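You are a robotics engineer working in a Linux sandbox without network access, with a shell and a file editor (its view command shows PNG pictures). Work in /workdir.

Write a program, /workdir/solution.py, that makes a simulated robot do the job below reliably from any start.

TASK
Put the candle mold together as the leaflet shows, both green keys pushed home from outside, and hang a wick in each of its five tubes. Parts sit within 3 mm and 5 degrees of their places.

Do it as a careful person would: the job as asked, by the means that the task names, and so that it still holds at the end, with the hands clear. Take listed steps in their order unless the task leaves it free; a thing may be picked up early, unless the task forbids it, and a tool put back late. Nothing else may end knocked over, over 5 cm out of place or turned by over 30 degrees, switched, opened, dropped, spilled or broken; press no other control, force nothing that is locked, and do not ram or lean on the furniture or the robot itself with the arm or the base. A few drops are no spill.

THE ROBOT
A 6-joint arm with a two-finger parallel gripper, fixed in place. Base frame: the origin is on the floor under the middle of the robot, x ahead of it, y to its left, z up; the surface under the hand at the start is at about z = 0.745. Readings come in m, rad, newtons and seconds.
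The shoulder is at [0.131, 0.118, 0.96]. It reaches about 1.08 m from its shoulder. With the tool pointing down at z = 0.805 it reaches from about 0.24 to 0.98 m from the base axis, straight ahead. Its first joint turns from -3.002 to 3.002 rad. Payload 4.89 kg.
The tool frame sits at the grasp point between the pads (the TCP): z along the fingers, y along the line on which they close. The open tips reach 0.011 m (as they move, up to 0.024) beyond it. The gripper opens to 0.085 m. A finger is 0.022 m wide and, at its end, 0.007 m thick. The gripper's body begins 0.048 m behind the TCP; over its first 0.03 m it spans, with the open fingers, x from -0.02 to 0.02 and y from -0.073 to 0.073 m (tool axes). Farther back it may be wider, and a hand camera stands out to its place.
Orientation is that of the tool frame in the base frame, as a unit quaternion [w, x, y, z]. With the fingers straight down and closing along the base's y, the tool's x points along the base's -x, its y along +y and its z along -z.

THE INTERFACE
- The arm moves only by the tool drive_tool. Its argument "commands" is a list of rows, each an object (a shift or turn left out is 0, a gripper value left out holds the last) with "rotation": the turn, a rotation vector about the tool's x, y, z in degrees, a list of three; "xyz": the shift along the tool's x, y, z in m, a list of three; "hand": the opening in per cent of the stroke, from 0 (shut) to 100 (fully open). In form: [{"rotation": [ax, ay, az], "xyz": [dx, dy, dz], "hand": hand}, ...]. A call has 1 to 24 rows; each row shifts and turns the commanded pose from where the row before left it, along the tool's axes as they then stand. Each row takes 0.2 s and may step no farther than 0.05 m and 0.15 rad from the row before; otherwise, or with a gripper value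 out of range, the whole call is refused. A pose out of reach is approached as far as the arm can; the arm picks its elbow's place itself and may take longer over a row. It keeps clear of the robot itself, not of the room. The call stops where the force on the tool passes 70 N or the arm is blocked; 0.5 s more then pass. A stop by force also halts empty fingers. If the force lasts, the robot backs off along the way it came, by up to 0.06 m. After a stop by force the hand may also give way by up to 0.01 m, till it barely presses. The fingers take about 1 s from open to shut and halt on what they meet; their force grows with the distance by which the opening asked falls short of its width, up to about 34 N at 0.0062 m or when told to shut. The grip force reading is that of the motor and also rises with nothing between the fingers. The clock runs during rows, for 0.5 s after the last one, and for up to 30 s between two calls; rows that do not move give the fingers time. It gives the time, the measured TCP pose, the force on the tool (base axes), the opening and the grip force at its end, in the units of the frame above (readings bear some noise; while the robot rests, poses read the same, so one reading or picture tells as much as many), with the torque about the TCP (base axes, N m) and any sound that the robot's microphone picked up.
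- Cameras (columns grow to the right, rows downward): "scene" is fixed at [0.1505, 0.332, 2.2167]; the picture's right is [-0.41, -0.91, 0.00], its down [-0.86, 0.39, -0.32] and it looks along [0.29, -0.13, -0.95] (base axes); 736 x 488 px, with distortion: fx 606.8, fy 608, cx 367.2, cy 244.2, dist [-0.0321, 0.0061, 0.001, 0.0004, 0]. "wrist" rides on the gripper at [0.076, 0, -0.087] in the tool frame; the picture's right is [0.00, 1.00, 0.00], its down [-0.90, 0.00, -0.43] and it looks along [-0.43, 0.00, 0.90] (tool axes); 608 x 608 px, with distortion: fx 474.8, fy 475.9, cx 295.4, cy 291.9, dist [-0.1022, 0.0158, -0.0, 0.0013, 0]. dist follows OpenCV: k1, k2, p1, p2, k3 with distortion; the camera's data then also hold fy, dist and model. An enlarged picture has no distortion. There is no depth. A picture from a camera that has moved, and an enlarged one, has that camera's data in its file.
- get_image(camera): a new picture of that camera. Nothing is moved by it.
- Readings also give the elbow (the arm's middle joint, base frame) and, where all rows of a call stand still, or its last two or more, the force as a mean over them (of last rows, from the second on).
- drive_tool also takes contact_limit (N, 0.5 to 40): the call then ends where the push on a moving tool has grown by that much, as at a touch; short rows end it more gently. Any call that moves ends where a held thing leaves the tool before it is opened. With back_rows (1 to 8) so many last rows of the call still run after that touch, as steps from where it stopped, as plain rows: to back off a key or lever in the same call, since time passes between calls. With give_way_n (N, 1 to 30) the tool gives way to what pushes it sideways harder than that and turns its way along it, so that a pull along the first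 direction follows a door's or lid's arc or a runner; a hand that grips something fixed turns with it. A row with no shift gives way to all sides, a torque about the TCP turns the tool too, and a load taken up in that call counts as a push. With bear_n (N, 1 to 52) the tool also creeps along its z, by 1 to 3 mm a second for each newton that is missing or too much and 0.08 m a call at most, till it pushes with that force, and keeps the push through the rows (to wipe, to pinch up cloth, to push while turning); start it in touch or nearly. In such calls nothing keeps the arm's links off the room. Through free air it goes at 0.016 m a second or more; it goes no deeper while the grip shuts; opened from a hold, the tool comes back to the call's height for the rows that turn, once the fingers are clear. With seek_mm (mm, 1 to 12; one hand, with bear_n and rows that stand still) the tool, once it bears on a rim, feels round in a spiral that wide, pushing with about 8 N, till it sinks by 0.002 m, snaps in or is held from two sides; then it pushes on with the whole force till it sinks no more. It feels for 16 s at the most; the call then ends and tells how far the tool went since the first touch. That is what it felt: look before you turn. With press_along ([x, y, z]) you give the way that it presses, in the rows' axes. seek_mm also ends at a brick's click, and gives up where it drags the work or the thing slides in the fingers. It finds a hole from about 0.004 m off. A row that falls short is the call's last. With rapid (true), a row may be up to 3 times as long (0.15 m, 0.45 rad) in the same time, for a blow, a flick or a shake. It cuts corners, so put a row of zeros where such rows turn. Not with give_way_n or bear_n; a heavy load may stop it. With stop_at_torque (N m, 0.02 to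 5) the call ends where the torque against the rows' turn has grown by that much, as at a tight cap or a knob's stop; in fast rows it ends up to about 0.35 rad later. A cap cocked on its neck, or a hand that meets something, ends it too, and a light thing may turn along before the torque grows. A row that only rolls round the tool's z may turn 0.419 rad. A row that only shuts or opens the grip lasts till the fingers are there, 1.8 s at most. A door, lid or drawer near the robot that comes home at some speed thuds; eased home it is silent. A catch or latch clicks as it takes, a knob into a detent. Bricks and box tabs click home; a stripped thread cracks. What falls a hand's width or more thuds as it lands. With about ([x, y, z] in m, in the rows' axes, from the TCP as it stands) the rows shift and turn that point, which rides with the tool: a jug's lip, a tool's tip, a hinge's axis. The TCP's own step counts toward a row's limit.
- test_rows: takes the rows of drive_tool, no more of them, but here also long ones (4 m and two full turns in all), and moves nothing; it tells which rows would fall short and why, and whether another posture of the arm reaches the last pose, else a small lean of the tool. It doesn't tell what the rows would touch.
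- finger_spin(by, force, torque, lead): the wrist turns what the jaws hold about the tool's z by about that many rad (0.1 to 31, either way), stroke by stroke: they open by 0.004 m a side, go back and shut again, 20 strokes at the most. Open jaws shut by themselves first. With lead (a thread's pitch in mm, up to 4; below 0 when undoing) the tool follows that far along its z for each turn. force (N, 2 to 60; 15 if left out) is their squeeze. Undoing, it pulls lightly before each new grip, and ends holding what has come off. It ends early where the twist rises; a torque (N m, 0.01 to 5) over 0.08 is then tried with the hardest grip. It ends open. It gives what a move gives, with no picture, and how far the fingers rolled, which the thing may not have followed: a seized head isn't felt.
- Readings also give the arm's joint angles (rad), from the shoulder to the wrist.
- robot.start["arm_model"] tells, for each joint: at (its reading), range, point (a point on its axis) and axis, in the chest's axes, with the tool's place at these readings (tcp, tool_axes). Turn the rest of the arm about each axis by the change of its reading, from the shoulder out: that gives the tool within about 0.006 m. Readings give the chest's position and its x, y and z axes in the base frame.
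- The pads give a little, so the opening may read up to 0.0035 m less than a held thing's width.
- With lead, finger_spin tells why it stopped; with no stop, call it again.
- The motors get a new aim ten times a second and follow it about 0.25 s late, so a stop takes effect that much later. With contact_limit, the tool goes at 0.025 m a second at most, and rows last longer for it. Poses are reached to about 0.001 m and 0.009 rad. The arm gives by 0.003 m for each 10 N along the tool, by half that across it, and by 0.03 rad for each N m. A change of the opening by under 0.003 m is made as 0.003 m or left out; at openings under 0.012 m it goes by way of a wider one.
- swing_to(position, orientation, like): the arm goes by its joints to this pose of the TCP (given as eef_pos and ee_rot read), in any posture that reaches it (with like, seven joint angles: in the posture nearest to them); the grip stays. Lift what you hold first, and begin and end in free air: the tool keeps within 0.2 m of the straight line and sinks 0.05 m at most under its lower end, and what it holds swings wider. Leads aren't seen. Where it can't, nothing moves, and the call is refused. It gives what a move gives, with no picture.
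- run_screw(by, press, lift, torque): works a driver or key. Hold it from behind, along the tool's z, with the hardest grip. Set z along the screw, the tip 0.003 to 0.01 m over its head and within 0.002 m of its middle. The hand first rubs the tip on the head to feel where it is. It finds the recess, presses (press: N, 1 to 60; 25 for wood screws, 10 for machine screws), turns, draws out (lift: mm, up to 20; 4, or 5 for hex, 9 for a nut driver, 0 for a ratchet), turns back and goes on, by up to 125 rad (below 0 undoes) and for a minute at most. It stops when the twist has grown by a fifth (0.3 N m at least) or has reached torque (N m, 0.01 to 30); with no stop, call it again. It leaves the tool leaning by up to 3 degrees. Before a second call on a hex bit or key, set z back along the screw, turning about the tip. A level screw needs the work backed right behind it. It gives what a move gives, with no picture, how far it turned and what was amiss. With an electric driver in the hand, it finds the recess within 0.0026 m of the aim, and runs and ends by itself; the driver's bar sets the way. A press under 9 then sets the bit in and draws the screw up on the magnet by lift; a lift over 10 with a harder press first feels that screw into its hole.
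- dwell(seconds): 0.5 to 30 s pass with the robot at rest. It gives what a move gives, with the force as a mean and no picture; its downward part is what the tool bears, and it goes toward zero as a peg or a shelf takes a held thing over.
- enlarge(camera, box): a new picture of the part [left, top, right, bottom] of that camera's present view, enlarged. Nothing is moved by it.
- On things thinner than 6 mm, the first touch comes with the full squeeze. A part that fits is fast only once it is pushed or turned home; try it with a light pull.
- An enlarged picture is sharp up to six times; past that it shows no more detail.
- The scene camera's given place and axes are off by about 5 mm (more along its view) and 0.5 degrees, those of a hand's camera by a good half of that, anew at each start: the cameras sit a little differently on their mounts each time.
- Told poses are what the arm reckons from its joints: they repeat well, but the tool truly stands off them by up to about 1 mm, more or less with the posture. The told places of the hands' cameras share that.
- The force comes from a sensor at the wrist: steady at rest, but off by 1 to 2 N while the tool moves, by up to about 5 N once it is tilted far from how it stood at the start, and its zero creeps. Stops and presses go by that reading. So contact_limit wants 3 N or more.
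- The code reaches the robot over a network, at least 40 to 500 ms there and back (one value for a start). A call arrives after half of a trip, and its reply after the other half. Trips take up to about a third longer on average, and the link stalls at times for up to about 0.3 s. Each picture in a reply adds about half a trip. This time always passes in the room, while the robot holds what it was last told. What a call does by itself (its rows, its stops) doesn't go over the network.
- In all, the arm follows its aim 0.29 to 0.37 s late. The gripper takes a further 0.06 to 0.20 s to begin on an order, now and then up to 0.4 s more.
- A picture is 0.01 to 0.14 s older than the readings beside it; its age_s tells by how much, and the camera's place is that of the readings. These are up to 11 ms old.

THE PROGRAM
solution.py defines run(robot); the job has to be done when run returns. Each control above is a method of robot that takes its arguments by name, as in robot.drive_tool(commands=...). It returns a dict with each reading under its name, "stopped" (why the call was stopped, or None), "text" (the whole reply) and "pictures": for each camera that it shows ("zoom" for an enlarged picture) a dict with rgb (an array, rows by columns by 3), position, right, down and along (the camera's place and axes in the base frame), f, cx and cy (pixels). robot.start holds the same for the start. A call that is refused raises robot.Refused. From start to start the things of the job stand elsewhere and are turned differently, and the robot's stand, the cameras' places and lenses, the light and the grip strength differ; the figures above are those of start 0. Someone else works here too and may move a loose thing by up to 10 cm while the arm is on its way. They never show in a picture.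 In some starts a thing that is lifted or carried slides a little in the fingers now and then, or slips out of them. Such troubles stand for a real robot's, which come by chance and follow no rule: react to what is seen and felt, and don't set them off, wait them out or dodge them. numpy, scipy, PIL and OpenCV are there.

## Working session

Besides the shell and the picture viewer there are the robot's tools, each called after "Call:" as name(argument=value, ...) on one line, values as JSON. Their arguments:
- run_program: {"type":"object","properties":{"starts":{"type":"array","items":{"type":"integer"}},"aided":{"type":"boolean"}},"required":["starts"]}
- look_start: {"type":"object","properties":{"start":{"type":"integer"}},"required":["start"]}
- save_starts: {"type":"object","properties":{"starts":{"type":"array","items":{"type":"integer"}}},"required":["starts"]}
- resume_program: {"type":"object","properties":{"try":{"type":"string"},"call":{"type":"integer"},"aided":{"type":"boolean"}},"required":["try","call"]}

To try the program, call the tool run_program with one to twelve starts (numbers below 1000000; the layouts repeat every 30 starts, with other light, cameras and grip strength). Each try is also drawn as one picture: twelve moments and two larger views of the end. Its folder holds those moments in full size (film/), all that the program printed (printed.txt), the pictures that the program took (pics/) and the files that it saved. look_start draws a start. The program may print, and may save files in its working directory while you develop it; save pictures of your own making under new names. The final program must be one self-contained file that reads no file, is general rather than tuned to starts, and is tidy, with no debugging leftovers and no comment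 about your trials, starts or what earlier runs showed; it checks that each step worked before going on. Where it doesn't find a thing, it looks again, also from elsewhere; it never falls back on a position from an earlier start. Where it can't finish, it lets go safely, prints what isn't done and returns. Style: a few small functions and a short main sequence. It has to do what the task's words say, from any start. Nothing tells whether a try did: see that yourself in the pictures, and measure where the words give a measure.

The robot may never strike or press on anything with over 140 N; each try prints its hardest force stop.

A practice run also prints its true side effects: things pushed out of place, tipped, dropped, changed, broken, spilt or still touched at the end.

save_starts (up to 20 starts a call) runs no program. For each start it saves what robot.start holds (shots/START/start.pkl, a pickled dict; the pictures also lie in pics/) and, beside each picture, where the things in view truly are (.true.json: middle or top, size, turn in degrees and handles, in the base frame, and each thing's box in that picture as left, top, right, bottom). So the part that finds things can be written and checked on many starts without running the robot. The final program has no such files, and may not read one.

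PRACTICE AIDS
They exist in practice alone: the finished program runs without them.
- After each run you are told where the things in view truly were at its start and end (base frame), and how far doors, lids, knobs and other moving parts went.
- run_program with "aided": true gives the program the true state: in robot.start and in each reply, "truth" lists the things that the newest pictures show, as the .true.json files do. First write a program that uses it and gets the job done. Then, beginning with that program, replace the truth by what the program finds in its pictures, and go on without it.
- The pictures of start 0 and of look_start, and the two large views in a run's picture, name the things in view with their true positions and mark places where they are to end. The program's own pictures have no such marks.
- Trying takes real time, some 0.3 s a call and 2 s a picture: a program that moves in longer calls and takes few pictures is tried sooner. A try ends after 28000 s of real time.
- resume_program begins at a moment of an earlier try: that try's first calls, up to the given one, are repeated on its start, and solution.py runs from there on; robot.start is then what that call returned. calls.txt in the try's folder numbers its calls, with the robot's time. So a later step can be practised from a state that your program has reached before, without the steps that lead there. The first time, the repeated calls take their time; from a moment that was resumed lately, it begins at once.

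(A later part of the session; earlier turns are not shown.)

```bash
cd /workdir && cat src/a_geo.py src/b_models.py
```

```text
import collections
import copy
import functools
import itertools

import cv2
import numpy as np
from scipy import fft, ndimage
from scipy.spatial import ConvexHull
from scipy.spatial.transform import Rotation

MM = 0.001
FAR = 30 * MM
UP = np.array([0.0, 0.0, 1.0])


# ---------------------------------------------------------------- poses (4 x 4 matrices)

def pose(p=(0, 0, 0), rot=None):
    T = np.eye(4)
    T[:3, 3] = p
    if rot is not None:
        T[:3, :3] = rot
    return T


def turn(axis, degrees):
    return pose(rot=Rotation.from_euler(axis, degrees, degrees=True).as_matrix())


def shift(x=0.0, y=0.0, z=0.0):
    return pose((x, y, z))


def twist(v):
    """The pose for a shift v[:3] and a rotation vector v[3:]."""
    return pose(v[:3], cv2.Rodrigues(np.array(v[3:], float))[0])


def inv(T):
    return pose(-T[:3, :3].T @ T[:3, 3], T[:3, :3].T)


def apply(T, points):
    return np.asarray(points) @ T[:3, :3].T + T[:3, 3]


def unit(v):
    return v / (np.linalg.norm(v, axis=-1, keepdims=True) + 1e-12)


def heading(v):
    return np.degrees(np.arctan2(v[1], v[0]))


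def angle(a, b):
    return np.degrees(np.arccos(np.clip(unit(a) @ unit(b), -1, 1)))


def gap(A, B):
    """The distance (m) and the turn (degrees) between two poses."""
    cosine = (np.trace(A[:3, :3].T @ B[:3, :3]) - 1) / 2
    return np.linalg.norm(A[:3, 3] - B[:3, 3]), np.degrees(np.arccos(np.clip(cosine, -1, 1)))


def frame(p, z, x):
    """The pose at p with the given z axis and its x axis as near to x as can be."""
    z = unit(np.asarray(z, float))
    y = unit(np.cross(z, x))
    return pose(p, np.column_stack([np.cross(y, z), y, z]))


# ---------------------------------------------------------------- shapes (sizes in mm)

def box(x, y, z, bevel=0.0):
    """The corners of a box with the given ranges and bevelled edges."""
    corners = np.array(list(itertools.product(x, y, z)), float)
    inward = np.sign(corners.mean(0) - corners) * bevel
    return np.vstack([corners + inward * (1 - keep) for keep in np.eye(3)])


def ring(r, z, x=0.0, y=0.0, n=32):
    a = np.arange(n) * 2 * np.pi / n
    return np.column_stack([x + r * np.cos(a), y + r * np.sin(a), np.full(n, float(z))])


def lathe(*radii_and_heights):
    return np.vstack([ring(r, z) for r, z in radii_and_heights])


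def oblong(half_x, half_y, z, x=0.0, y=0.0):
    return np.array([[x + i * half_x, y + j * half_y, z] for i, j in ((1, 1), (-1, 1), (-1, -1), (1, -1))], float)


def along_edge(a, b, spacing):
    n = max(1, round(np.linalg.norm(b - a) / spacing))
    return a + np.outer((np.arange(n) + 0.5) / n, b - a)


class Shape:
    """Convex solids and the rims of holes in their faces, with points sampled along all edges."""

    def __init__(self, solids, rims=(), spacing=2.0):
        self.solids = [np.asarray(s, float) * MM for s in solids]
        self.corners = np.vstack(self.solids)
        self.middle = (self.corners.min(0) + self.corners.max(0)) / 2
        self.half = np.ptp(self.corners, axis=0) / 2
        self.radius = np.linalg.norm(self.corners - self.middle, axis=1).max()
        self.balls = np.array([[*s.mean(0), np.linalg.norm(s - s.mean(0), axis=1).max()] for s in self.solids])
        hulls = [ConvexHull(s) for s in self.solids]
        self.planes = [np.unique(h.equations.round(7), axis=0) for h in hulls]
        self.faces = np.vstack(self.planes).T.astype(np.float32)
        self.firsts = np.cumsum([0] + [len(q) for q in self.planes[:-1]])
        rows = [row for i, hull in enumerate(hulls) for row in self.hull_edges(i, hull, spacing * MM)]
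        for loop, normal in rims:
            for a, b in zip(loop * MM, np.roll(loop * MM, 1, 0)):
                rows += [(p, unit(b - a), normal, normal, np.ones(3)) for p in along_edge(a, b, spacing * MM)]
        self.points, self.tangents, self.left, self.right, rim = np.array(rows, float).transpose(1, 0, 2)
        self.rim = rim[:, 0] > 0
        self.wire = np.vstack([self.corners, self.points[~self.rim]])
        self.crease = self.rim | ((self.left * self.right).sum(1) < 0.5)

    def hull_edges(self, index, hull, spacing):
        others = self.planes[:index] + self.planes[index + 1:]
        for i, neighbours in enumerate(hull.neighbors):
            for k, j in enumerate(neighbours):
                left, right = hull.equations[i, :3], hull.equations[j, :3]
                if j > i and left @ right < 0.9999:
                    a, b = hull.points[np.delete(hull.simplices[i], k)]
                    for p in along_edge(a, b, spacing):
                        if all((q[:, :3] @ p + q[:, 3]).max() > 1e-5 for q in others):
                            yield p, unit(b - a), left, right, np.zeros(3)

    def distance(self, points):
        """A lower bound of each point's distance to the shape (in its frame), negative inside."""
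        heights = self.faces[:3].T @ points.T.astype(np.float32) + self.faces[3][:, None]
        return np.min([part.max(0) for part in np.split(heights, self.firsts[1:])], axis=0)

    def gap_to(self, other, T):
        """A lower bound of the gap to another shape that has the pose T in this one's frame; FAR at most."""
        gaps = [FAR]
        for shape, points in ((self, apply(T, other.wire)), (other, apply(inv(T), self.wire))):
            points = points[(np.abs(points - shape.middle) < shape.half + FAR).all(1)]
            gaps.append(shape.distance(points).min(initial=FAR))
        return min(gaps)

    def pieces(self):
        return [Shape([solid / MM], spacing=4) for solid in self.solids]

    def grown(self, margin):
        """A copy that hides what lies within the margin, too."""
        other = copy.copy(self)
        other.planes = [q - (0, 0, 0, margin) for q in self.planes]
        other.balls = self.balls + (0, 0, 0, 2 * margin)
        return other

    def hides(self, points, eye, slack=0.4 * MM):
        """Which points the shape hides from the eye (all in its frame)."""
        rays = unit(eye - points)
        hidden = np.zeros(len(points), bool)
        offsets = self.balls[:, :3] - eye
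        near = (offsets ** 2).sum(1)[:, None] - (offsets @ rays.T) ** 2 < self.balls[:, 3:] ** 2
        for i in np.flatnonzero(near.any(1)):
            q = self.planes[i]
            rate = rays[near[i]] @ q[:, :3].T
            rate[np.abs(rate) < 1e-9] = 1e-9
            t = -(points[near[i]] @ q[:, :3].T + q[:, 3]) / rate
            enter = np.where(rate < 0, t, 0).max(1).clip(0)
            hidden[near[i]] |= np.where(rate > 0, t, np.inf).min(1) > enter + slack
        return hidden


# ---------------------------------------------------------------- the things of the job

TABLE = 0.745
BOARD = TABLE + 12 * MM
PITCH = (-72, -36, 0, 36, 72)
ENDS = (-108, 108)
RACK = (-100, -50, 0, 50, 100)


def rack():
    return [box((-22, 22), (-135, 135), (90, 98)), box((-22, 22), (125, 135), (0, 90)),
            box((-22, 22), (-135, -125), (0, 90))]


def tray(hole, holder):
    """A board with a five-hole rack along its back and a holder for a post; z = 0 is the board's top."""
    return Shape([box((-200, 35), (-140, 140), (-12, 0)), box((-185, -135), (holder - 22, holder + 22), (0, 17)),
                  *rack()], [(ring(hole, 98, 0, y), UP) for y in RACK], 4)


def key_hole(side):
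    loop = [(6 * side, y, z) for y, z in ((-4.5, 90), (4.5, 90), (4.5, 99.8), (-4.5, 99.8))]
    return np.array(loop, float), np.array([side, 0.0, 0.0])


SHAPES = {
    "base": Shape([box((-135, 135), (-50, 50), (-18, 0), 1.2)],
                  [(ring(13.2, -1.2, x), UP) for x in PITCH] + [(oblong(7.5, 13.5, 0, x), UP) for x in ENDS], 3),
    "plate": Shape([box((-134, 134), (-28, 28), (-10, 0), 1)],
                   [(ring(12, -1, x), UP) for x in PITCH] + [(oblong(6.6, 13.55, 0, x), UP) for x in ENDS], 3),
    "cup": Shape([lathe((11.5, 0), (12.5, 1), (12.5, 16))], [(ring(10.8, 16), UP)], 2.5),
    "post": Shape([box((-11, 11), (-18, 18), (0, 80), 0.8),
                   np.vstack([oblong(7, 13, 0), oblong(7, 13, -10), oblong(5, 11, -12)]),
                   np.vstack([oblong(6, 13, 80), oblong(6, 13, 110), oblong(3, 10, 113)])],
                  [key_hole(1), key_hole(-1)], 2),
    "key": Shape([box((-12.4, 0), (-7, 7), (0, 20), 1),
                  np.vstack([box((0, 20), (-4, 4), (0.2, 8.3)), box((20, 22), (-2, 2), (0.2, 6.3))])], spacing=1),
    "tube": Shape([lathe((4, 0), (11, 16), (11, 94)), lathe((13.5, 94), (13.5, 106))], [(ring(11.3, 106), UP)], 3),
    "mouth": Shape([lathe((13.5, 104), (13.5, 106))], [(ring(11.3, 106), UP)], 3),
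    "wick": Shape([box((-15, 15), (-4.5, 4.5), (0, 14.3), 1.5), np.vstack([ring(1.3, 0, n=8), ring(1.3, -85, n=8)])]),
    "rack": Shape(rack(), spacing=8),
    "tube tray": tray(12, 80),
    "wick tray": tray(10, -80),
    "leaflet": Shape([apply(turn("y", 30), box((0, 3), (-210, 210), (0, 300)))], spacing=8),
}


# ---------------------------------------------------------------- the hand

LENS = shift(76.3 * MM, 0, -86.6 * MM) @ turn("z", 90) @ turn("x", -25.49)
STROKE = 85 * MM


def fingertip(width):
    """How far the fingertips reach beyond the TCP at this opening."""
    return (np.sqrt(57.5 ** 2 - (width / MM / 2 - 5.7) ** 2) - 33) * MM


def prism(half_x, *corners):
    return np.array([(x, y, z) for x in (-half_x, half_x) for y, z in corners], float)


@functools.lru_cache(maxsize=None)
def hand_shape(width_mm, fingers_only=False):
    h, t = width_mm / 2, fingertip(width_mm * MM) / MM
    crank = 30.6 - 83.5j + 31.8 * np.exp(1j * (0.67 - 0.8 * width_mm / 85))
    y, z = crank.real, crank.imag
    finger = [box((-11, 11), (h, h + 7), (t - 38, t)),
              prism(8, (h + 7, t - 5), (h + 12.5, t - 9), (h + 12.5, t - 40), (h + 7, t - 40)),
              prism(20, (h + 1, t - 40), (h + 7, t - 35), (h + 14, t - 40), (20, -80), (7, -77)),
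              prism(14, (h + 10, t - 30), (h + 28, t - 41), (h + 32, t - 48), (y + 7, z), (y + 3, z - 7), (30, -92))]
    solids = finger + [s * (1, -1, 1) for s in finger]
    solids.append(prism(21, (-22, -48), (22, -48), (44, -75), (44, -90), (-44, -90), (-44, -75)))
    if not fingers_only:
        solids += [np.vstack([ring(41, z, n=12) for z in (-80, -200)]), box((-52, -20), (-19, 19), (-117, -76)),
                   box((60, 101), (-17, 17), (-124, -78)), box((35, 60), (-7, 7), (-125, -98))]
    return Shape(solids, spacing=5)


def hand_at(width, fingers_only=False):
    return hand_shape(int(round(width / MM)), fingers_only)
```

```bash
cd /workdir && cat src/c_view.py src/d_find.py
```

```text
# ---------------------------------------------------------------- pictures and model fitting

class View:
    """A picture with its camera. `mount` corrects the told camera pose, `wood` is the table's hue
    and `blinds` are things in front."""

    def __init__(self, picture, mount=np.eye(4), wood=None):
        self.rgb = np.ascontiguousarray(picture["rgb"])
        smooth = cv2.GaussianBlur(self.rgb.astype(np.float32), (0, 0), 0.8)
        self.lab = cv2.cvtColor(smooth / 255, cv2.COLOR_RGB2Lab)
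        red, green, blue = np.log(smooth + 6).transpose(2, 0, 1)
        hue = np.stack([red - green, green - blue, (red + green + blue) / 3])
        self.wood = np.median(hue[:, (hue[0] > 0.1) & (hue[1] > 0.15) & (hue[2] > 4)], 1) if wood is None else wood
        self.hue = (hue - self.wood[:, None, None]).astype(np.float16)
        self.size = np.array(self.rgb.shape[1::-1])
        self.focal = np.array([picture["f"], picture.get("fy", picture["f"])])
        self.centre = np.array([picture["cx"], picture["cy"]]) - 0.5
        self.dist = np.array(picture.get("dist", np.zeros(5)), float)
        self.told = frame(picture["position"], picture["along"], picture["right"])
        self.blinds = []
        self.remount(mount)

    def remount(self, mount):
        self.camera = self.told @ mount
        self.eye = self.camera[:3, 3]

    def project(self, points, camera=None):
        camera = (self.camera if camera is None else camera).astype(points.dtype)
        x, y, z = camera[:3, :3].T @ points.reshape(-1, 3).T - (camera[:3, 3] @ camera[:3, :3])[:, None]
        z = np.maximum(z, np.maximum(np.abs(x), np.abs(y)) / 1.5 + 1e-6)
        x, y = x / z, y / z
        k1, k2, p1, p2, k3 = self.dist.tolist()
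        r2 = x * x + y * y
        radial = 1 + r2 * (k1 + r2 * (k2 + r2 * k3)) + 2 * p1 * y + 2 * p2 * x
        (fx, fy), (cx, cy) = self.focal.tolist(), self.centre.tolist()
        pixels = np.stack([(x * radial + p2 * r2) * fx + cx, (y * radial + p1 * r2) * fy + cy], -1)
        return pixels.reshape(*points.shape[:-1], 2)

    def rays(self, pixels):
        xy = ((np.asarray(pixels, float) - self.centre) / self.focal).reshape(-1, 1, 2)
        xy = cv2.undistortPoints(xy, np.eye(3), self.dist).reshape(-1, 2)
        return unit(np.column_stack([xy, np.ones(len(xy))]) @ self.camera[:3, :3].T)

    def on_level(self, pixels, z):
        rays = self.rays(pixels)
        return self.eye + rays * ((z - self.eye[2]) / np.minimum(rays[:, 2], -1e-3))[:, None]

    def pixel_size(self, points):
        return np.maximum((points - self.eye) @ self.camera[:3, 2], 0.01) / self.focal[0]

    def sees(self, points, others=()):
        pixels = self.project(points)
        seen = ((pixels > 3) & (pixels < self.size - 4)).all(1)
        for shape, T in [*self.blinds, *others]:
            if seen.any():
                seen[seen] = ~shape.hides((points[seen] - T[:3, 3]) @ T[:3, :3], (self.eye - T[:3, 3]) @ T[:3, :3])
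        return seen

    def silhouette(self, things):
        image = np.zeros(self.size[::-1], np.uint8)
        for shape, T in things:
            for solid in shape.solids:
                corners = apply(T, solid)
                corners = corners[(corners - self.eye) @ self.camera[:3, 2] > 0.01]
                if len(corners) > 2:
                    cv2.fillConvexPoly(image, cv2.convexHull(self.project(corners).round().astype(np.int32)), 1)
        return image > 0


def sample(image, pixels):
    pixels = pixels.astype(np.float32)
    return cv2.remap(image, pixels[..., 0], pixels[..., 1], cv2.INTER_LINEAR, borderMode=cv2.BORDER_REPLICATE)


def visible_edges(view, shape, T, others=()):
    """The indices of the shape's edge points that show in the view."""
    eye = apply(inv(T), view.eye)
    sight = unit(eye - shape.points)
    left, right = (sight * shape.left).sum(1), (sight * shape.right).sum(1)
    shown = np.where(shape.rim, left > 0.15, (left * right < 0) | (shape.crease & (left > 0) & (right > 0)))
    index = np.flatnonzero(shown)
    lifted = shape.points + MM * np.where(shape.rim[:, None], 1.5 * shape.left, 0.2 * sight)
    index = index[~shape.hides(lifted[index], eye)]
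    return index[view.sees(apply(T, shape.points[index]), others)]


def match_edges(view, shape, T, reach, others=()):
    """For each visible edge point: the point, its normal in the picture, the best picture edge
    within `reach` (m) along that normal, and that edge's strength."""
    index = visible_edges(view, shape, T, others)
    if len(index) < 3:
        return np.zeros((0, 3)), np.zeros((0, 2)), np.zeros((0, 2)), np.zeros(0)
    points = apply(T, shape.points[index])
    pixels = view.project(points)
    along = unit(view.project(points + 1e-4 * shape.tangents[index] @ T[:3, :3].T) - pixels)
    normal = along[:, ::-1] * (1, -1)
    span = max(2.0, reach / np.median(view.pixel_size(points)))
    stride = max(0.7, span / 10)
    steps = np.arange(-int(span / stride) - 2, int(span / stride) + 3) * stride
    lines = pixels[:, None] + steps[None, :, None] * normal[:, None]
    colour = sum(sample(view.lab, lines + k * along[:, None]) for k in (-1.5, 0, 1.5)) / 3
    slope = np.linalg.norm(colour[:, 2:] - colour[:, :-2], axis=2)
    before, here, after = slope[:, :-2], slope[:, 1:-1], slope[:, 2:]
    peaks = np.where((here >= before) & (here > after), here, 0)
    best = (np.sqrt(peaks) * np.exp(-0.7 * (steps[2:-2] / span) ** 2)).argmax(1)
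    pick = np.arange(len(best)), best
    fraction = (0.5 * (before - after) / np.minimum(before - 2 * here + after, -1e-6))[pick].clip(-1, 1)
    offset = steps[2:-2][best] + fraction * stride
    return shape.points[index], normal, pixels + offset[:, None] * normal, peaks[pick]


def edge_errors(view, T, match, camera=None):
    points, normal, found, _ = match
    points = apply(T, points)
    return ((view.project(points, camera) - found) * normal).sum(1) * view.pixel_size(points)


def robust_step(errors, count, weight, scale, stiffness):
    """Minimises errors(v) over v by reweighted least squares on its linearisation at 0."""
    e = errors(np.zeros(count))
    J = np.column_stack([(errors(1e-5 * d) - e) / 1e-5 for d in np.eye(count)])
    v = np.zeros(count)
    for _ in range(4):
        w = weight / (1 + ((e + J @ v) / scale) ** 2) ** 2
        v = -np.linalg.solve(J.T @ (J * w[:, None]) + np.diag(stiffness), J.T @ (w * e))
    return v


FLAT = (0, 1, 5)
LEVEL = (0, 1, 2, 5)
FREE = (0, 1, 2, 3, 4, 5)


def refine(views, shape, T, reaches=(3, 2, 1, 1), free=FREE, others=(), axes=None):
    """Moves the shape, along and about the free ones of the axes, till its edges lie on the pictures' edges.
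    The reaches are search widths in mm."""
    grain = np.array([view.pixel_size(T[:3, 3]) for view in views])
    for reach in reaches:
        matches = [match_edges(view, shape, T, reach * MM, others) for view in views]
        weight = np.concatenate([m[3].clip(0, 6) / 6 * share for m, share in zip(matches, grain.min() / grain)])
        if weight.sum() < 5:
            break
        centre = pose(apply(T, shape.middle), axes)

        def moved(v):
            return centre @ twist(np.eye(6)[:, free] @ v) @ inv(centre) @ T

        def errors(v):
            trial = moved(v)
            return np.concatenate([edge_errors(view, trial, m) for view, m in zip(views, matches)])

        stiffness = np.repeat([0.1, 0.1 * shape.radius ** 2], 3)[list(free)]
        T = moved(robust_step(errors, len(free), weight, 0.7 * reach * MM, stiffness))
    return T


def edge_hits(views, shape, T, tolerance=0.6, others=()):
    """For each of the shape's visible edge points, how well (0 to 1) it lies on a picture edge."""
    hits = []
    for view in views:
        limit = max(tolerance * MM, view.pixel_size(T[:3, 3]))
        match = match_edges(view, shape, T, 2.5 * limit, others)
        hits.append((np.abs(edge_errors(view, T, match)) < limit) * (match[3] / 4).clip(0, 1))
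    return np.concatenate(hits)


def support(views, shape, T, tolerance=0.6, others=()):
    hits = edge_hits(views, shape, T, tolerance, others)
    return hits.sum() / (len(hits) + 8)


def calibrate(views, shape, T):
    """The camera's mount, and the pose of a level shape, on which all the views agree."""
    mount = np.eye(4)
    for reaches in ((10, 7, 4, 2), (3, 2), (1.5,), (1,), (0.7,)):
        matches = [match_edges(view, shape, refine([view], shape, T, reaches[:-1], FLAT), reaches[-1] * MM)
                   for view in views]

        def moved(v):
            return T @ twist([*v[:3], 0, 0, v[3]]), mount @ twist(v[4:])

        def errors(v):
            trial, lens = moved(v)
            return np.concatenate([edge_errors(view, trial, m, view.told @ lens) for view, m in zip(views, matches)])

        weight = np.concatenate([m[3] for m in matches]).clip(0, 6) / 6
        T, mount = moved(robust_step(errors, 10, weight, 0.5 * reaches[0] * MM, np.full(10, 1e-3)))
        for view in views:
            view.remount(mount)
    return mount, T


# ---------------------------------------------------------------- finding things

def level_outline(shape, z):
    """The shape's edge points at the height z, and their directions as doubled complex angles."""
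    keep = (np.abs(shape.points[:, 2] - z) < 1.3 * MM) & (np.abs(shape.tangents[:, 2]) < 0.1)
    weight = np.where(shape.rim[keep], 1.0, 0.7)
    return shape.points[keep, :2] @ (1, 1j), weight * (shape.tangents[keep, :2] @ (1, 1j)) ** 2


def edge_map(view, z, centre, radius, cell):
    """The picture's edges on the level z as doubled complex directions, and the map's corner."""
    ticks = np.arange(-radius, radius, cell)
    x, y = np.meshgrid(centre[0] + ticks, centre[1] + ticks)
    pixels = view.project(np.stack([x, y, np.full_like(x, z)], -1))
    inside = ((pixels > 0) & (pixels < view.size - 1)).all(-1)
    image = cv2.GaussianBlur(sample(view.lab, pixels), (0, 0), 0.8)
    gx, gy = (cv2.Sobel(image, cv2.CV_32F, *d, scale=0.125) for d in ((1, 0), (0, 1)))
    doubled = -((gx + 1j * gy) ** 2).sum(-1)
    return inside * doubled / (np.abs(doubled) + 2.0), complex(x[0, 0], y[0, 0])


def find_outline(view, outline, z, centre, radius, yaws, count, cell=2.5 * MM):
    """The best places (x, y, yaw) for a level outline within the radius round the centre."""
    points, directions = outline
    edges, corner = edge_map(view, z, centre, radius, cell)
    size = [fft.next_fast_len(n + int(np.abs(points).max() / cell)) for n in edges.shape]
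    spectrum = fft.fft2(edges.astype(np.complex64), size)
    best, best_yaw = np.zeros(edges.shape), np.zeros(edges.shape)
    for yaw in yaws:
        spin = np.exp(1j * np.radians(yaw))
        cells = np.round(points * spin / cell)
        kernel = np.zeros(size, np.complex64)
        np.add.at(kernel, (cells.imag.astype(int), cells.real.astype(int)), directions * spin ** 2)
        score = fft.ifft2(spectrum * fft.fft2(kernel).conj()).real[:len(edges), :len(edges)]
        best_yaw[score > best] = yaw
        best = np.maximum(best, score)
    rows, columns = np.nonzero((best == cv2.dilate(best, np.ones((7, 7)))) & (best > 0))
    order = np.argsort(-best[rows, columns])[:count]
    return [(corner.real + c * cell, corner.imag + r * cell, best_yaw[r, c])
            for r, c in zip(rows[order], columns[order])]


def find_flat(views, kind, centre, radius):
    """The pose of the base or of a tray and its support, searched for in the first view."""
    shape = SHAPES[kind]
    z = TABLE - shape.corners[:, 2].min()
    starts = []
    for level in {0.0, shape.corners[:, 2].max()}:
        points, directions = level_outline(shape, level)
        middle = (points.real.min() + points.real.max()) / 2
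        places = find_outline(views[0], (points - middle, directions), z + level, centre, radius, range(0, 180, 2), 4)
        starts += [shift(x, y, z) @ turn("z", yaw + flip) @ shift(-middle) for x, y, yaw in places for flip in (0, 180)]
    poses = [refine(views, shape, T, (6, 4, 3, 2), FLAT) for T in starts] or [shift(*centre)]
    T = max(poses, key=lambda T: (edge_hits(views, shape, T, 1.5) - 0.35).sum())
    return support(views, shape, T, 1.5), T
```

```bash
cd /workdir && cat src/d_parts.py
```

```text
# What each kind of thing looks like, by its redness, yellowness and lightness relative to the wood.
COLOURS = {
    "cup": lambda red, yellow, light: red > 0.7,
    "key": lambda red, yellow, light: red < -0.65,
    "cloth": lambda red, yellow, light: red < -0.55,
    "post": lambda red, yellow, light: (red > 0.15) & (red < 0.7) & (light < -0.55),
    "plate": lambda red, yellow, light: (red > 0.14) & (red < 0.6) & (yellow > 0.25) & (light > -0.95),
    "wick": lambda red, yellow, light: (abs(red) < 0.15) & (yellow + 0.4 * light > 0.25) & (yellow > 0.08),
    "mouth": lambda red, yellow, light: (red < 0.18) & (light + 0.6 * np.minimum(yellow, 0) < -0.5),
    "tube": lambda red, yellow, light: (red < 0) & (yellow < -0.12) & (light > -0.5),
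    "base": lambda red, yellow, light: (red < -0.22) & (red > -0.7) & (yellow < -0.2),
    "leaflet": lambda red, yellow, light: (red < -0.1) & (yellow < -0.22) & (light > -0.1),
}
LOOKALIKES = {"key": ("cloth", "leaflet"), "wick": ("cloth",), "tube": ("base", "leaflet", "tube"), "post": ("plate",),
              "leaflet": ("base",)}
LOG = []  # DBG
# The ways in which each kind may rest: turns about its x axis, and about its y axis.
RESTS = {"cup": ((0, 40, 90, 180), ()), "key": ((0, 45, 90, 180, 270, 315), (25, -25, -90)), "post": ((0, 90, 180), (90,)),
         "wick": ((0, 95), (100,)), "tube": ((88.5,), ())}
RANDOM = np.random.default_rng(0)


@functools.lru_cache(maxsize=None)
def coloured_points(kind, count=70):
    """Points of the shape that show the kind's colour from any side."""
    shape = SHAPES[kind]
    if kind == "mouth":
        return np.vstack([ring(4, 106, n=6), ring(9.5, 106, n=12)]) * MM
    if kind == "leaflet":
        sheet = itertools.product([0], np.linspace(-200, 200, 11), np.linspace(0, 290, 7))
        return apply(turn("y", 30), list(sheet)) * MM
    if kind == "tube":
        return np.vstack([ring(3, z, n=3) for z in range(6, 106, 5)]) * MM
    solids = {"wick": shape.solids[:1], "post": shape.solids[::2]}.get(kind, shape.solids)
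    corners = np.vstack(solids)
    points = RANDOM.uniform(corners.min(0), corners.max(0), (4000, 3))
    depth = -shape.distance(points)
    if kind == "plate":
        depth[np.abs(points[:, 1]) < 15 * MM] = 0
    return points[depth > 0.5 * MM][:count]


def evidence(view, kind, known=()):
    """An image: 1 where the kind's colour shows, -1 where it does not, 0 where known things may interfere."""
    explained, tall = list(view.blinds), []
    for thing in known:
        if thing.looks == kind or thing.kind in LOOKALIKES.get(kind, ()):
            explained.append((SHAPES.get(thing.looks, thing.shape), thing.T))
        elif thing.kind in ("post", "tube", "tube tray", "wick tray") and kind not in ("mouth", "wick"):
            tall.append((SHAPES["rack"] if thing.kind.endswith("tray") else thing.shape, thing.T))
    image = np.where(COLOURS[kind](*view.hue), 1, np.where(view.silhouette(tall), -0.2, -1)).astype(np.float32)
    image[cv2.dilate(view.silhouette(explained).astype(np.uint8), np.ones((3, 3))) > 0] = 0
    if kind == "mouth":
        racks = view.silhouette((SHAPES["rack"], thing.T @ shift(z=z)) for thing in known
                                for z in (0, 12 * MM) if thing.kind == "tube tray")
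        image[view.silhouette(bodies(thing for thing in known if thing.kind == "leaflet")) & ~racks] = 0
    if kind == "key":
        _, labels, stats, middles = cv2.connectedComponentsWithStats((COLOURS[kind](*view.hue)).astype(np.uint8))
        widths = np.sqrt(stats[:, cv2.CC_STAT_AREA]) * view.pixel_size(view.on_level(middles, TABLE))
        image[(widths > 45 * MM)[labels] & (labels > 0)] = 0
    if kind in ("cloth", "leaflet"):
        image = cv2.morphologyEx(image, cv2.MORPH_CLOSE, np.ones((41, 41)))
    image[[0, -1]] = image[:, [0, -1]] = 0
    return image


def vote(views, images, points):
    """The sum of all views' evidence at the points (any array of at least two points in rows)."""
    flat = points.reshape(-1, points.shape[-2], 3).astype(np.float32)
    return sum(sample(image, view.project(flat)) for view, image in zip(views, images)).reshape(points.shape[:-1])


def climb(views, images, kind, seed, rest=np.eye(4), tumble=0.0):
    """Poses near the seed, each improved by trial till its points lie on the colour; the best first."""
    points = coloured_points(kind)
    weights = np.full(len(points), 1 / len(points) / len(views))
    if kind == "leaflet":
        before = np.linspace((-0.02, -0.2, 0), (-0.02, 0.2, 0), 11)
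        points, weights = np.vstack([points, before]), np.r_[weights, -3 * weights[:len(before)]]
    middle, size = points.mean(0), np.linalg.norm(points - points.mean(0), axis=1).max()
    rot = np.array([turn("z", yaw) @ rest for yaw in RANDOM.uniform(0, 30) + np.arange(0, 360, 30)])[:, :3, :3]
    place = np.tile(seed, (len(rot), 1))
    for spread in (0.4, 0.3, 0.2, 0.15, 0.1, 0.1, 0.07, 0.05, 0.03, 0.03):
        noise = RANDOM.normal(0, spread, (len(rot), 16, 6)) * (size, size, size, tumble, tumble, 0.7)
        noise[:, 0] = 0
        rots = Rotation.from_rotvec(noise[..., 3:].reshape(-1, 3)).as_matrix().reshape(-1, 16, 3, 3) @ rot[:, None]
        places = place[:, None] + noise[..., :3]
        clouds = (points - middle) @ rots.swapaxes(-1, -2) + places[:, :, None]
        sunk = (TABLE - clouds[..., 2].min(-1)).clip(-1 if kind == "leaflet" else 0)
        places[..., 2] += sunk
        clouds[..., 2] += sunk[..., None]
        leaning = np.linalg.norm(rots[..., 2, :] - rest[2, :3], axis=-1)
        scores = vote(views, images, clouds) @ weights - 0.3 * leaning
        order = np.argsort(-scores.max(1))
        pick = order, scores.argmax(1)[order]
        rot, place = rots[pick], places[pick]
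    return [(score, pose(p - r @ middle, r)) for score, p, r in zip(scores[pick], place, rot)]


class Thing:
    """Something on the table, with the latest views that agree on its pose."""

    def __init__(self, kind, T, views=(), shape=None):
        self.kind, self.T, self.views = kind, T, list(views)
        self.shape = shape or SHAPES[kind]
        self.slot = None

    @property
    def middle(self):
        return apply(self.T, self.shape.middle)

    @property
    def upright(self):
        return angle(self.T[:3, 2], UP) < 8

    @property
    def looks(self):
        """The colour and shape to know it by: a standing tube mirrors the wood and shows only its mouth."""
        return "mouth" if self.kind == "tube" and self.upright else self.kind

    @property
    def comfort(self):
        """The gap that the hand likes to keep: wide for what tips over or is known only roughly."""
        tippy = self.kind in ("tube", "post") and self.upright and self.slot is None
        return (25 if self.kind == "leaflet" else 16 if tippy else 4 if self.kind in ("base", "plate") else 6) * MM

    def overlaps(self, other):
        points = apply(inv(other.T) @ self.T, coloured_points(self.looks))
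        return other.kind not in ("base", "plate", "cloth") and (other.shape.distance(points) < 0.5 * MM).mean() > 0.3


def bodies(things):
    return [(thing.shape, thing.T) for thing in things]


def alike(kind, A, B):
    """Whether two poses of this kind of thing are nearly the same, symmetry aside."""
    axes = {"key": (0, 2), "post": (0, 2), "wick": (0, 2), "plate": (0, 2)}.get(kind, (2,))
    cosines = [A[:3, i] @ B[:3, i] if i == 2 or kind == "key" else abs(A[:3, i] @ B[:3, i]) for i in axes]
    middle = SHAPES[kind].middle
    return min(cosines) > 0.92 and np.linalg.norm(apply(A, middle) - apply(B, middle)) < 6 * MM


def colour_share(views, kind, T, others=()):
    """The share of the thing's visible points that show its colour."""
    points = apply(T, coloured_points(kind))
    shown = [COLOURS[kind](*view.hue[:, *view.project(points[view.sees(points, others)]).round().astype(int).T[::-1]])
             for view in views]
    return np.concatenate(shown).sum() / (sum(map(len, shown)) + 2)


def rests(kind):
    return [turn(axis, a) for axis, angles in zip("xy", RESTS.get(kind, ((0,), ()))) for a in angles]


def levelled(kind, T):
    """The nearest pose in which the thing rests flat on one of its faces, or None if it is far from all."""
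    up = T[2, :3]
    faces = [sign * axis for axis in np.eye(3) for sign in (1, -1)]
    if kind in ("cup", "tube", "mouth"):
        faces = [UP, -UP, unit(unit(up * (1, 1, 0)) + (0.025 * UP if kind == "tube" else 0))]
    face = max(faces, key=lambda f: f @ up)
    if angle(face, up) > 16:
        return None
    spin = unit(np.cross(face, up)) * np.radians(angle(face, up))
    middle = pose(SHAPES[kind].middle)
    return T @ middle @ twist([0, 0, 0, *spin]) @ inv(middle)


Fit = collections.namedtuple("Fit", "merit score T level")


def polish(views, kind, T, reaches, others, level):
    """Refines a pose, held level or free, and rates it: merit ranks rival poses, a score over 1 is a sure find."""
    shape = SHAPES[kind]
    T = refine(views, shape, T, reaches, LEVEL if level else FREE, others)
    sunk = max(0.0, TABLE - 2 * MM - apply(T, shape.corners)[:, 2].min())
    colour = colour_share(views, kind, T, others) - 40 * sunk
    hits = edge_hits(views, shape, T, others=others)
    merit = (hits - 0.3).sum().clip(0) * colour * (1 if not level else 1.35 if kind == "cup" else 1.12)
    return Fit(merit, hits.sum() / (len(hits) + 8) + 0.5 * colour, T, level)


def settle(views, kind, T, others, reaches=(4, 3, 2, 1.5, 1)):
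    """The better of the free and the level fit that start from this pose."""
    fits = [] if kind == "mouth" else [polish(views, kind, T, reaches, others, False)]
    flat = levelled(kind, fits[0].T if fits else T)
    if flat is not None:
        fits.append(polish(views, kind, flat, reaches, others, True))
    return max(fits, key=lambda f: f.merit)


def fit(views, images, kind, seed, others):
    """The pose of a thing of this kind at the seed that suits the pictures best."""
    shape, fits = SHAPES[kind], []
    reach = np.array([1, 0.7, 0.5]) * (8 if kind in ("plate", "post", "tube") else 4)
    for tumble in (0, 0.6, 0.6):
        trials = [trial for rest in rests(kind) for trial in climb(views, images, kind, seed, rest, tumble)]
        top, starts = max(score for score, _ in trials), []
        for score, T in sorted(trials, key=lambda trial: -trial[0]):
            if score > top - 0.25 and len(starts) < 16 and not any(alike(kind, T, other) for other in starts):
                starts.append(T)
        rough = [polish(views, kind, T, reach, others, not tumble) for T in starts]
        starts = [f.T for f in sorted(rough, key=lambda f: -f.merit)[:4]]
        if kind in ("plate", "post", "tube"):
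            length = np.eye(3)[np.ptp(shape.corners, axis=0).argmax()]
            starts += [starts[0] @ pose(slide * MM * length) for slide in (-16, -8, 8, 16)]
        if kind in ("post", "tube", "cup"):
            starts.append(starts[0] @ pose(shape.middle) @ turn("x", 180) @ pose(-shape.middle))
        fits += [settle(views, kind, T, others) for T in starts]
        best = max(fits, key=lambda f: f.merit)
        if best.score > 1.15 and best.level or best.score < 0.65 or kind == "mouth":
            break
        seed = apply(best.T, coloured_points(kind).mean(0))
    return best


def lattice(centre, radius, low, high, cell=6):
    """Points that fill the room round the centre, between two heights (mm) over the table."""
    ticks = np.arange(-radius, radius, cell * MM)
    heights = TABLE + np.arange(low, high, cell) * MM
    z, x, y = np.meshgrid(heights, centre[0] + ticks, centre[1] + ticks, indexing="ij")
    return np.stack([x, y, z], -1).astype(np.float32)


def find_cloth(views, centre, radius):
    """A green heap much larger than a key, as a convex thing, if there is one."""
    grid = lattice(centre, radius, 3, 70)
    images = [evidence(view, "cloth") for view in views]
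    green = sum(vote([view], [image], grid) > 0.5 for view, image in zip(views, images))
    labels, count = ndimage.label((green >= 2) & (vote(views, images, grid) > green - 0.5))
    sizes = np.bincount(labels.ravel(), minlength=2)[1:]
    if sizes.max() < 400:
        return []
    points = grid[labels == sizes.argmax() + 1]
    directions = np.vstack([ring(1, z, n=12) for z in (-2, 0, 0.7, 2.5)])
    corners = points[(points @ directions.T).argmax(0)]
    return [Thing("cloth", pose(points.mean(0)), shape=Shape([(corners - points.mean(0)) / MM], spacing=8))]


def find_leaflet(views, centre, radius, known):
    """The leaflet on its stand, near enough to keep the hand off it, if it is there."""
    grid = lattice(centre, radius, 60, 200, 20)
    images = [np.minimum(image, 3 * image) for image in (evidence(view, "leaflet", known) for view in views)]
    votes = ndimage.uniform_filter(vote(views, images, grid), 3)
    seeds = grid.reshape(-1, 3)[np.argsort(-votes.ravel())[:200:40]]
    T = max((climb(views, images, "leaflet", seed)[0] for seed in seeds), key=lambda trial: trial[0])[1]
    T = refine(views, SHAPES["leaflet"], T, (30, 20, 12, 6, 3), FLAT)
    return [Thing("leaflet", T)] if colour_share(views, "leaflet", T) > 0.4 else []


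def detect(views, kind, centre, radius, known, count):
    """Up to `count` things of the kind round the centre that are not among the known things."""
    grid = lattice(centre, radius, *{"mouth": (102, 126, 4), "tube": (6, 42)}.get(kind, (6, 130)))
    pixels = [view.project(grid.reshape(-1, grid.shape[2], 3)) for view in views]
    found, tried = [], np.zeros(grid.shape[:3], bool)
    for thing in known:
        if thing.kind in ("leaflet", "cloth"):
            distance = thing.shape.distance(apply(inv(thing.T), grid.reshape(-1, 3))).reshape(tried.shape)
            tried |= distance < (50 if thing.kind == "leaflet" and kind == "mouth" else 4) * MM
    for _ in range(count + 6):
        things = known + found
        images = [evidence(view, kind, things) for view in views]
        votes = sum(map(sample, images, pixels)).reshape(tried.shape)
        if kind == "mouth":
            votes = ndimage.uniform_filter(votes, (1, 5, 5)) - ndimage.uniform_filter(votes, (1, 11, 11))
        else:
            votes = ndimage.uniform_filter(votes, {"key": 2, "wick": 2, "post": 4}.get(kind, 3))
        votes[tried] = 0
        if len(found) == count or votes.max() < (0.6 if kind == "wick" else 1.1):
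            break
        seed = grid.reshape(-1, 3)[votes.argmax()].astype(float)
        near = np.argsort([view.pixel_size(seed) + (not view.sees(seed[None])[0]) for view in views])[:5]
        _, score, T, _ = fit([views[i] for i in near], [images[i] for i in near], kind, seed, bodies(things))
        tried |= np.linalg.norm(grid - seed, axis=-1) < 20 * MM
        LOG.append((kind, seed, votes.max(), score, T))  # DBG
        thing = Thing("tube" if kind == "mouth" else kind, T, [views[i] for i in near])
        if score > (0.85 if kind == "mouth" else 1.0) and not any(thing.overlaps(other) for other in things):
            found.append(thing)
    return found
```

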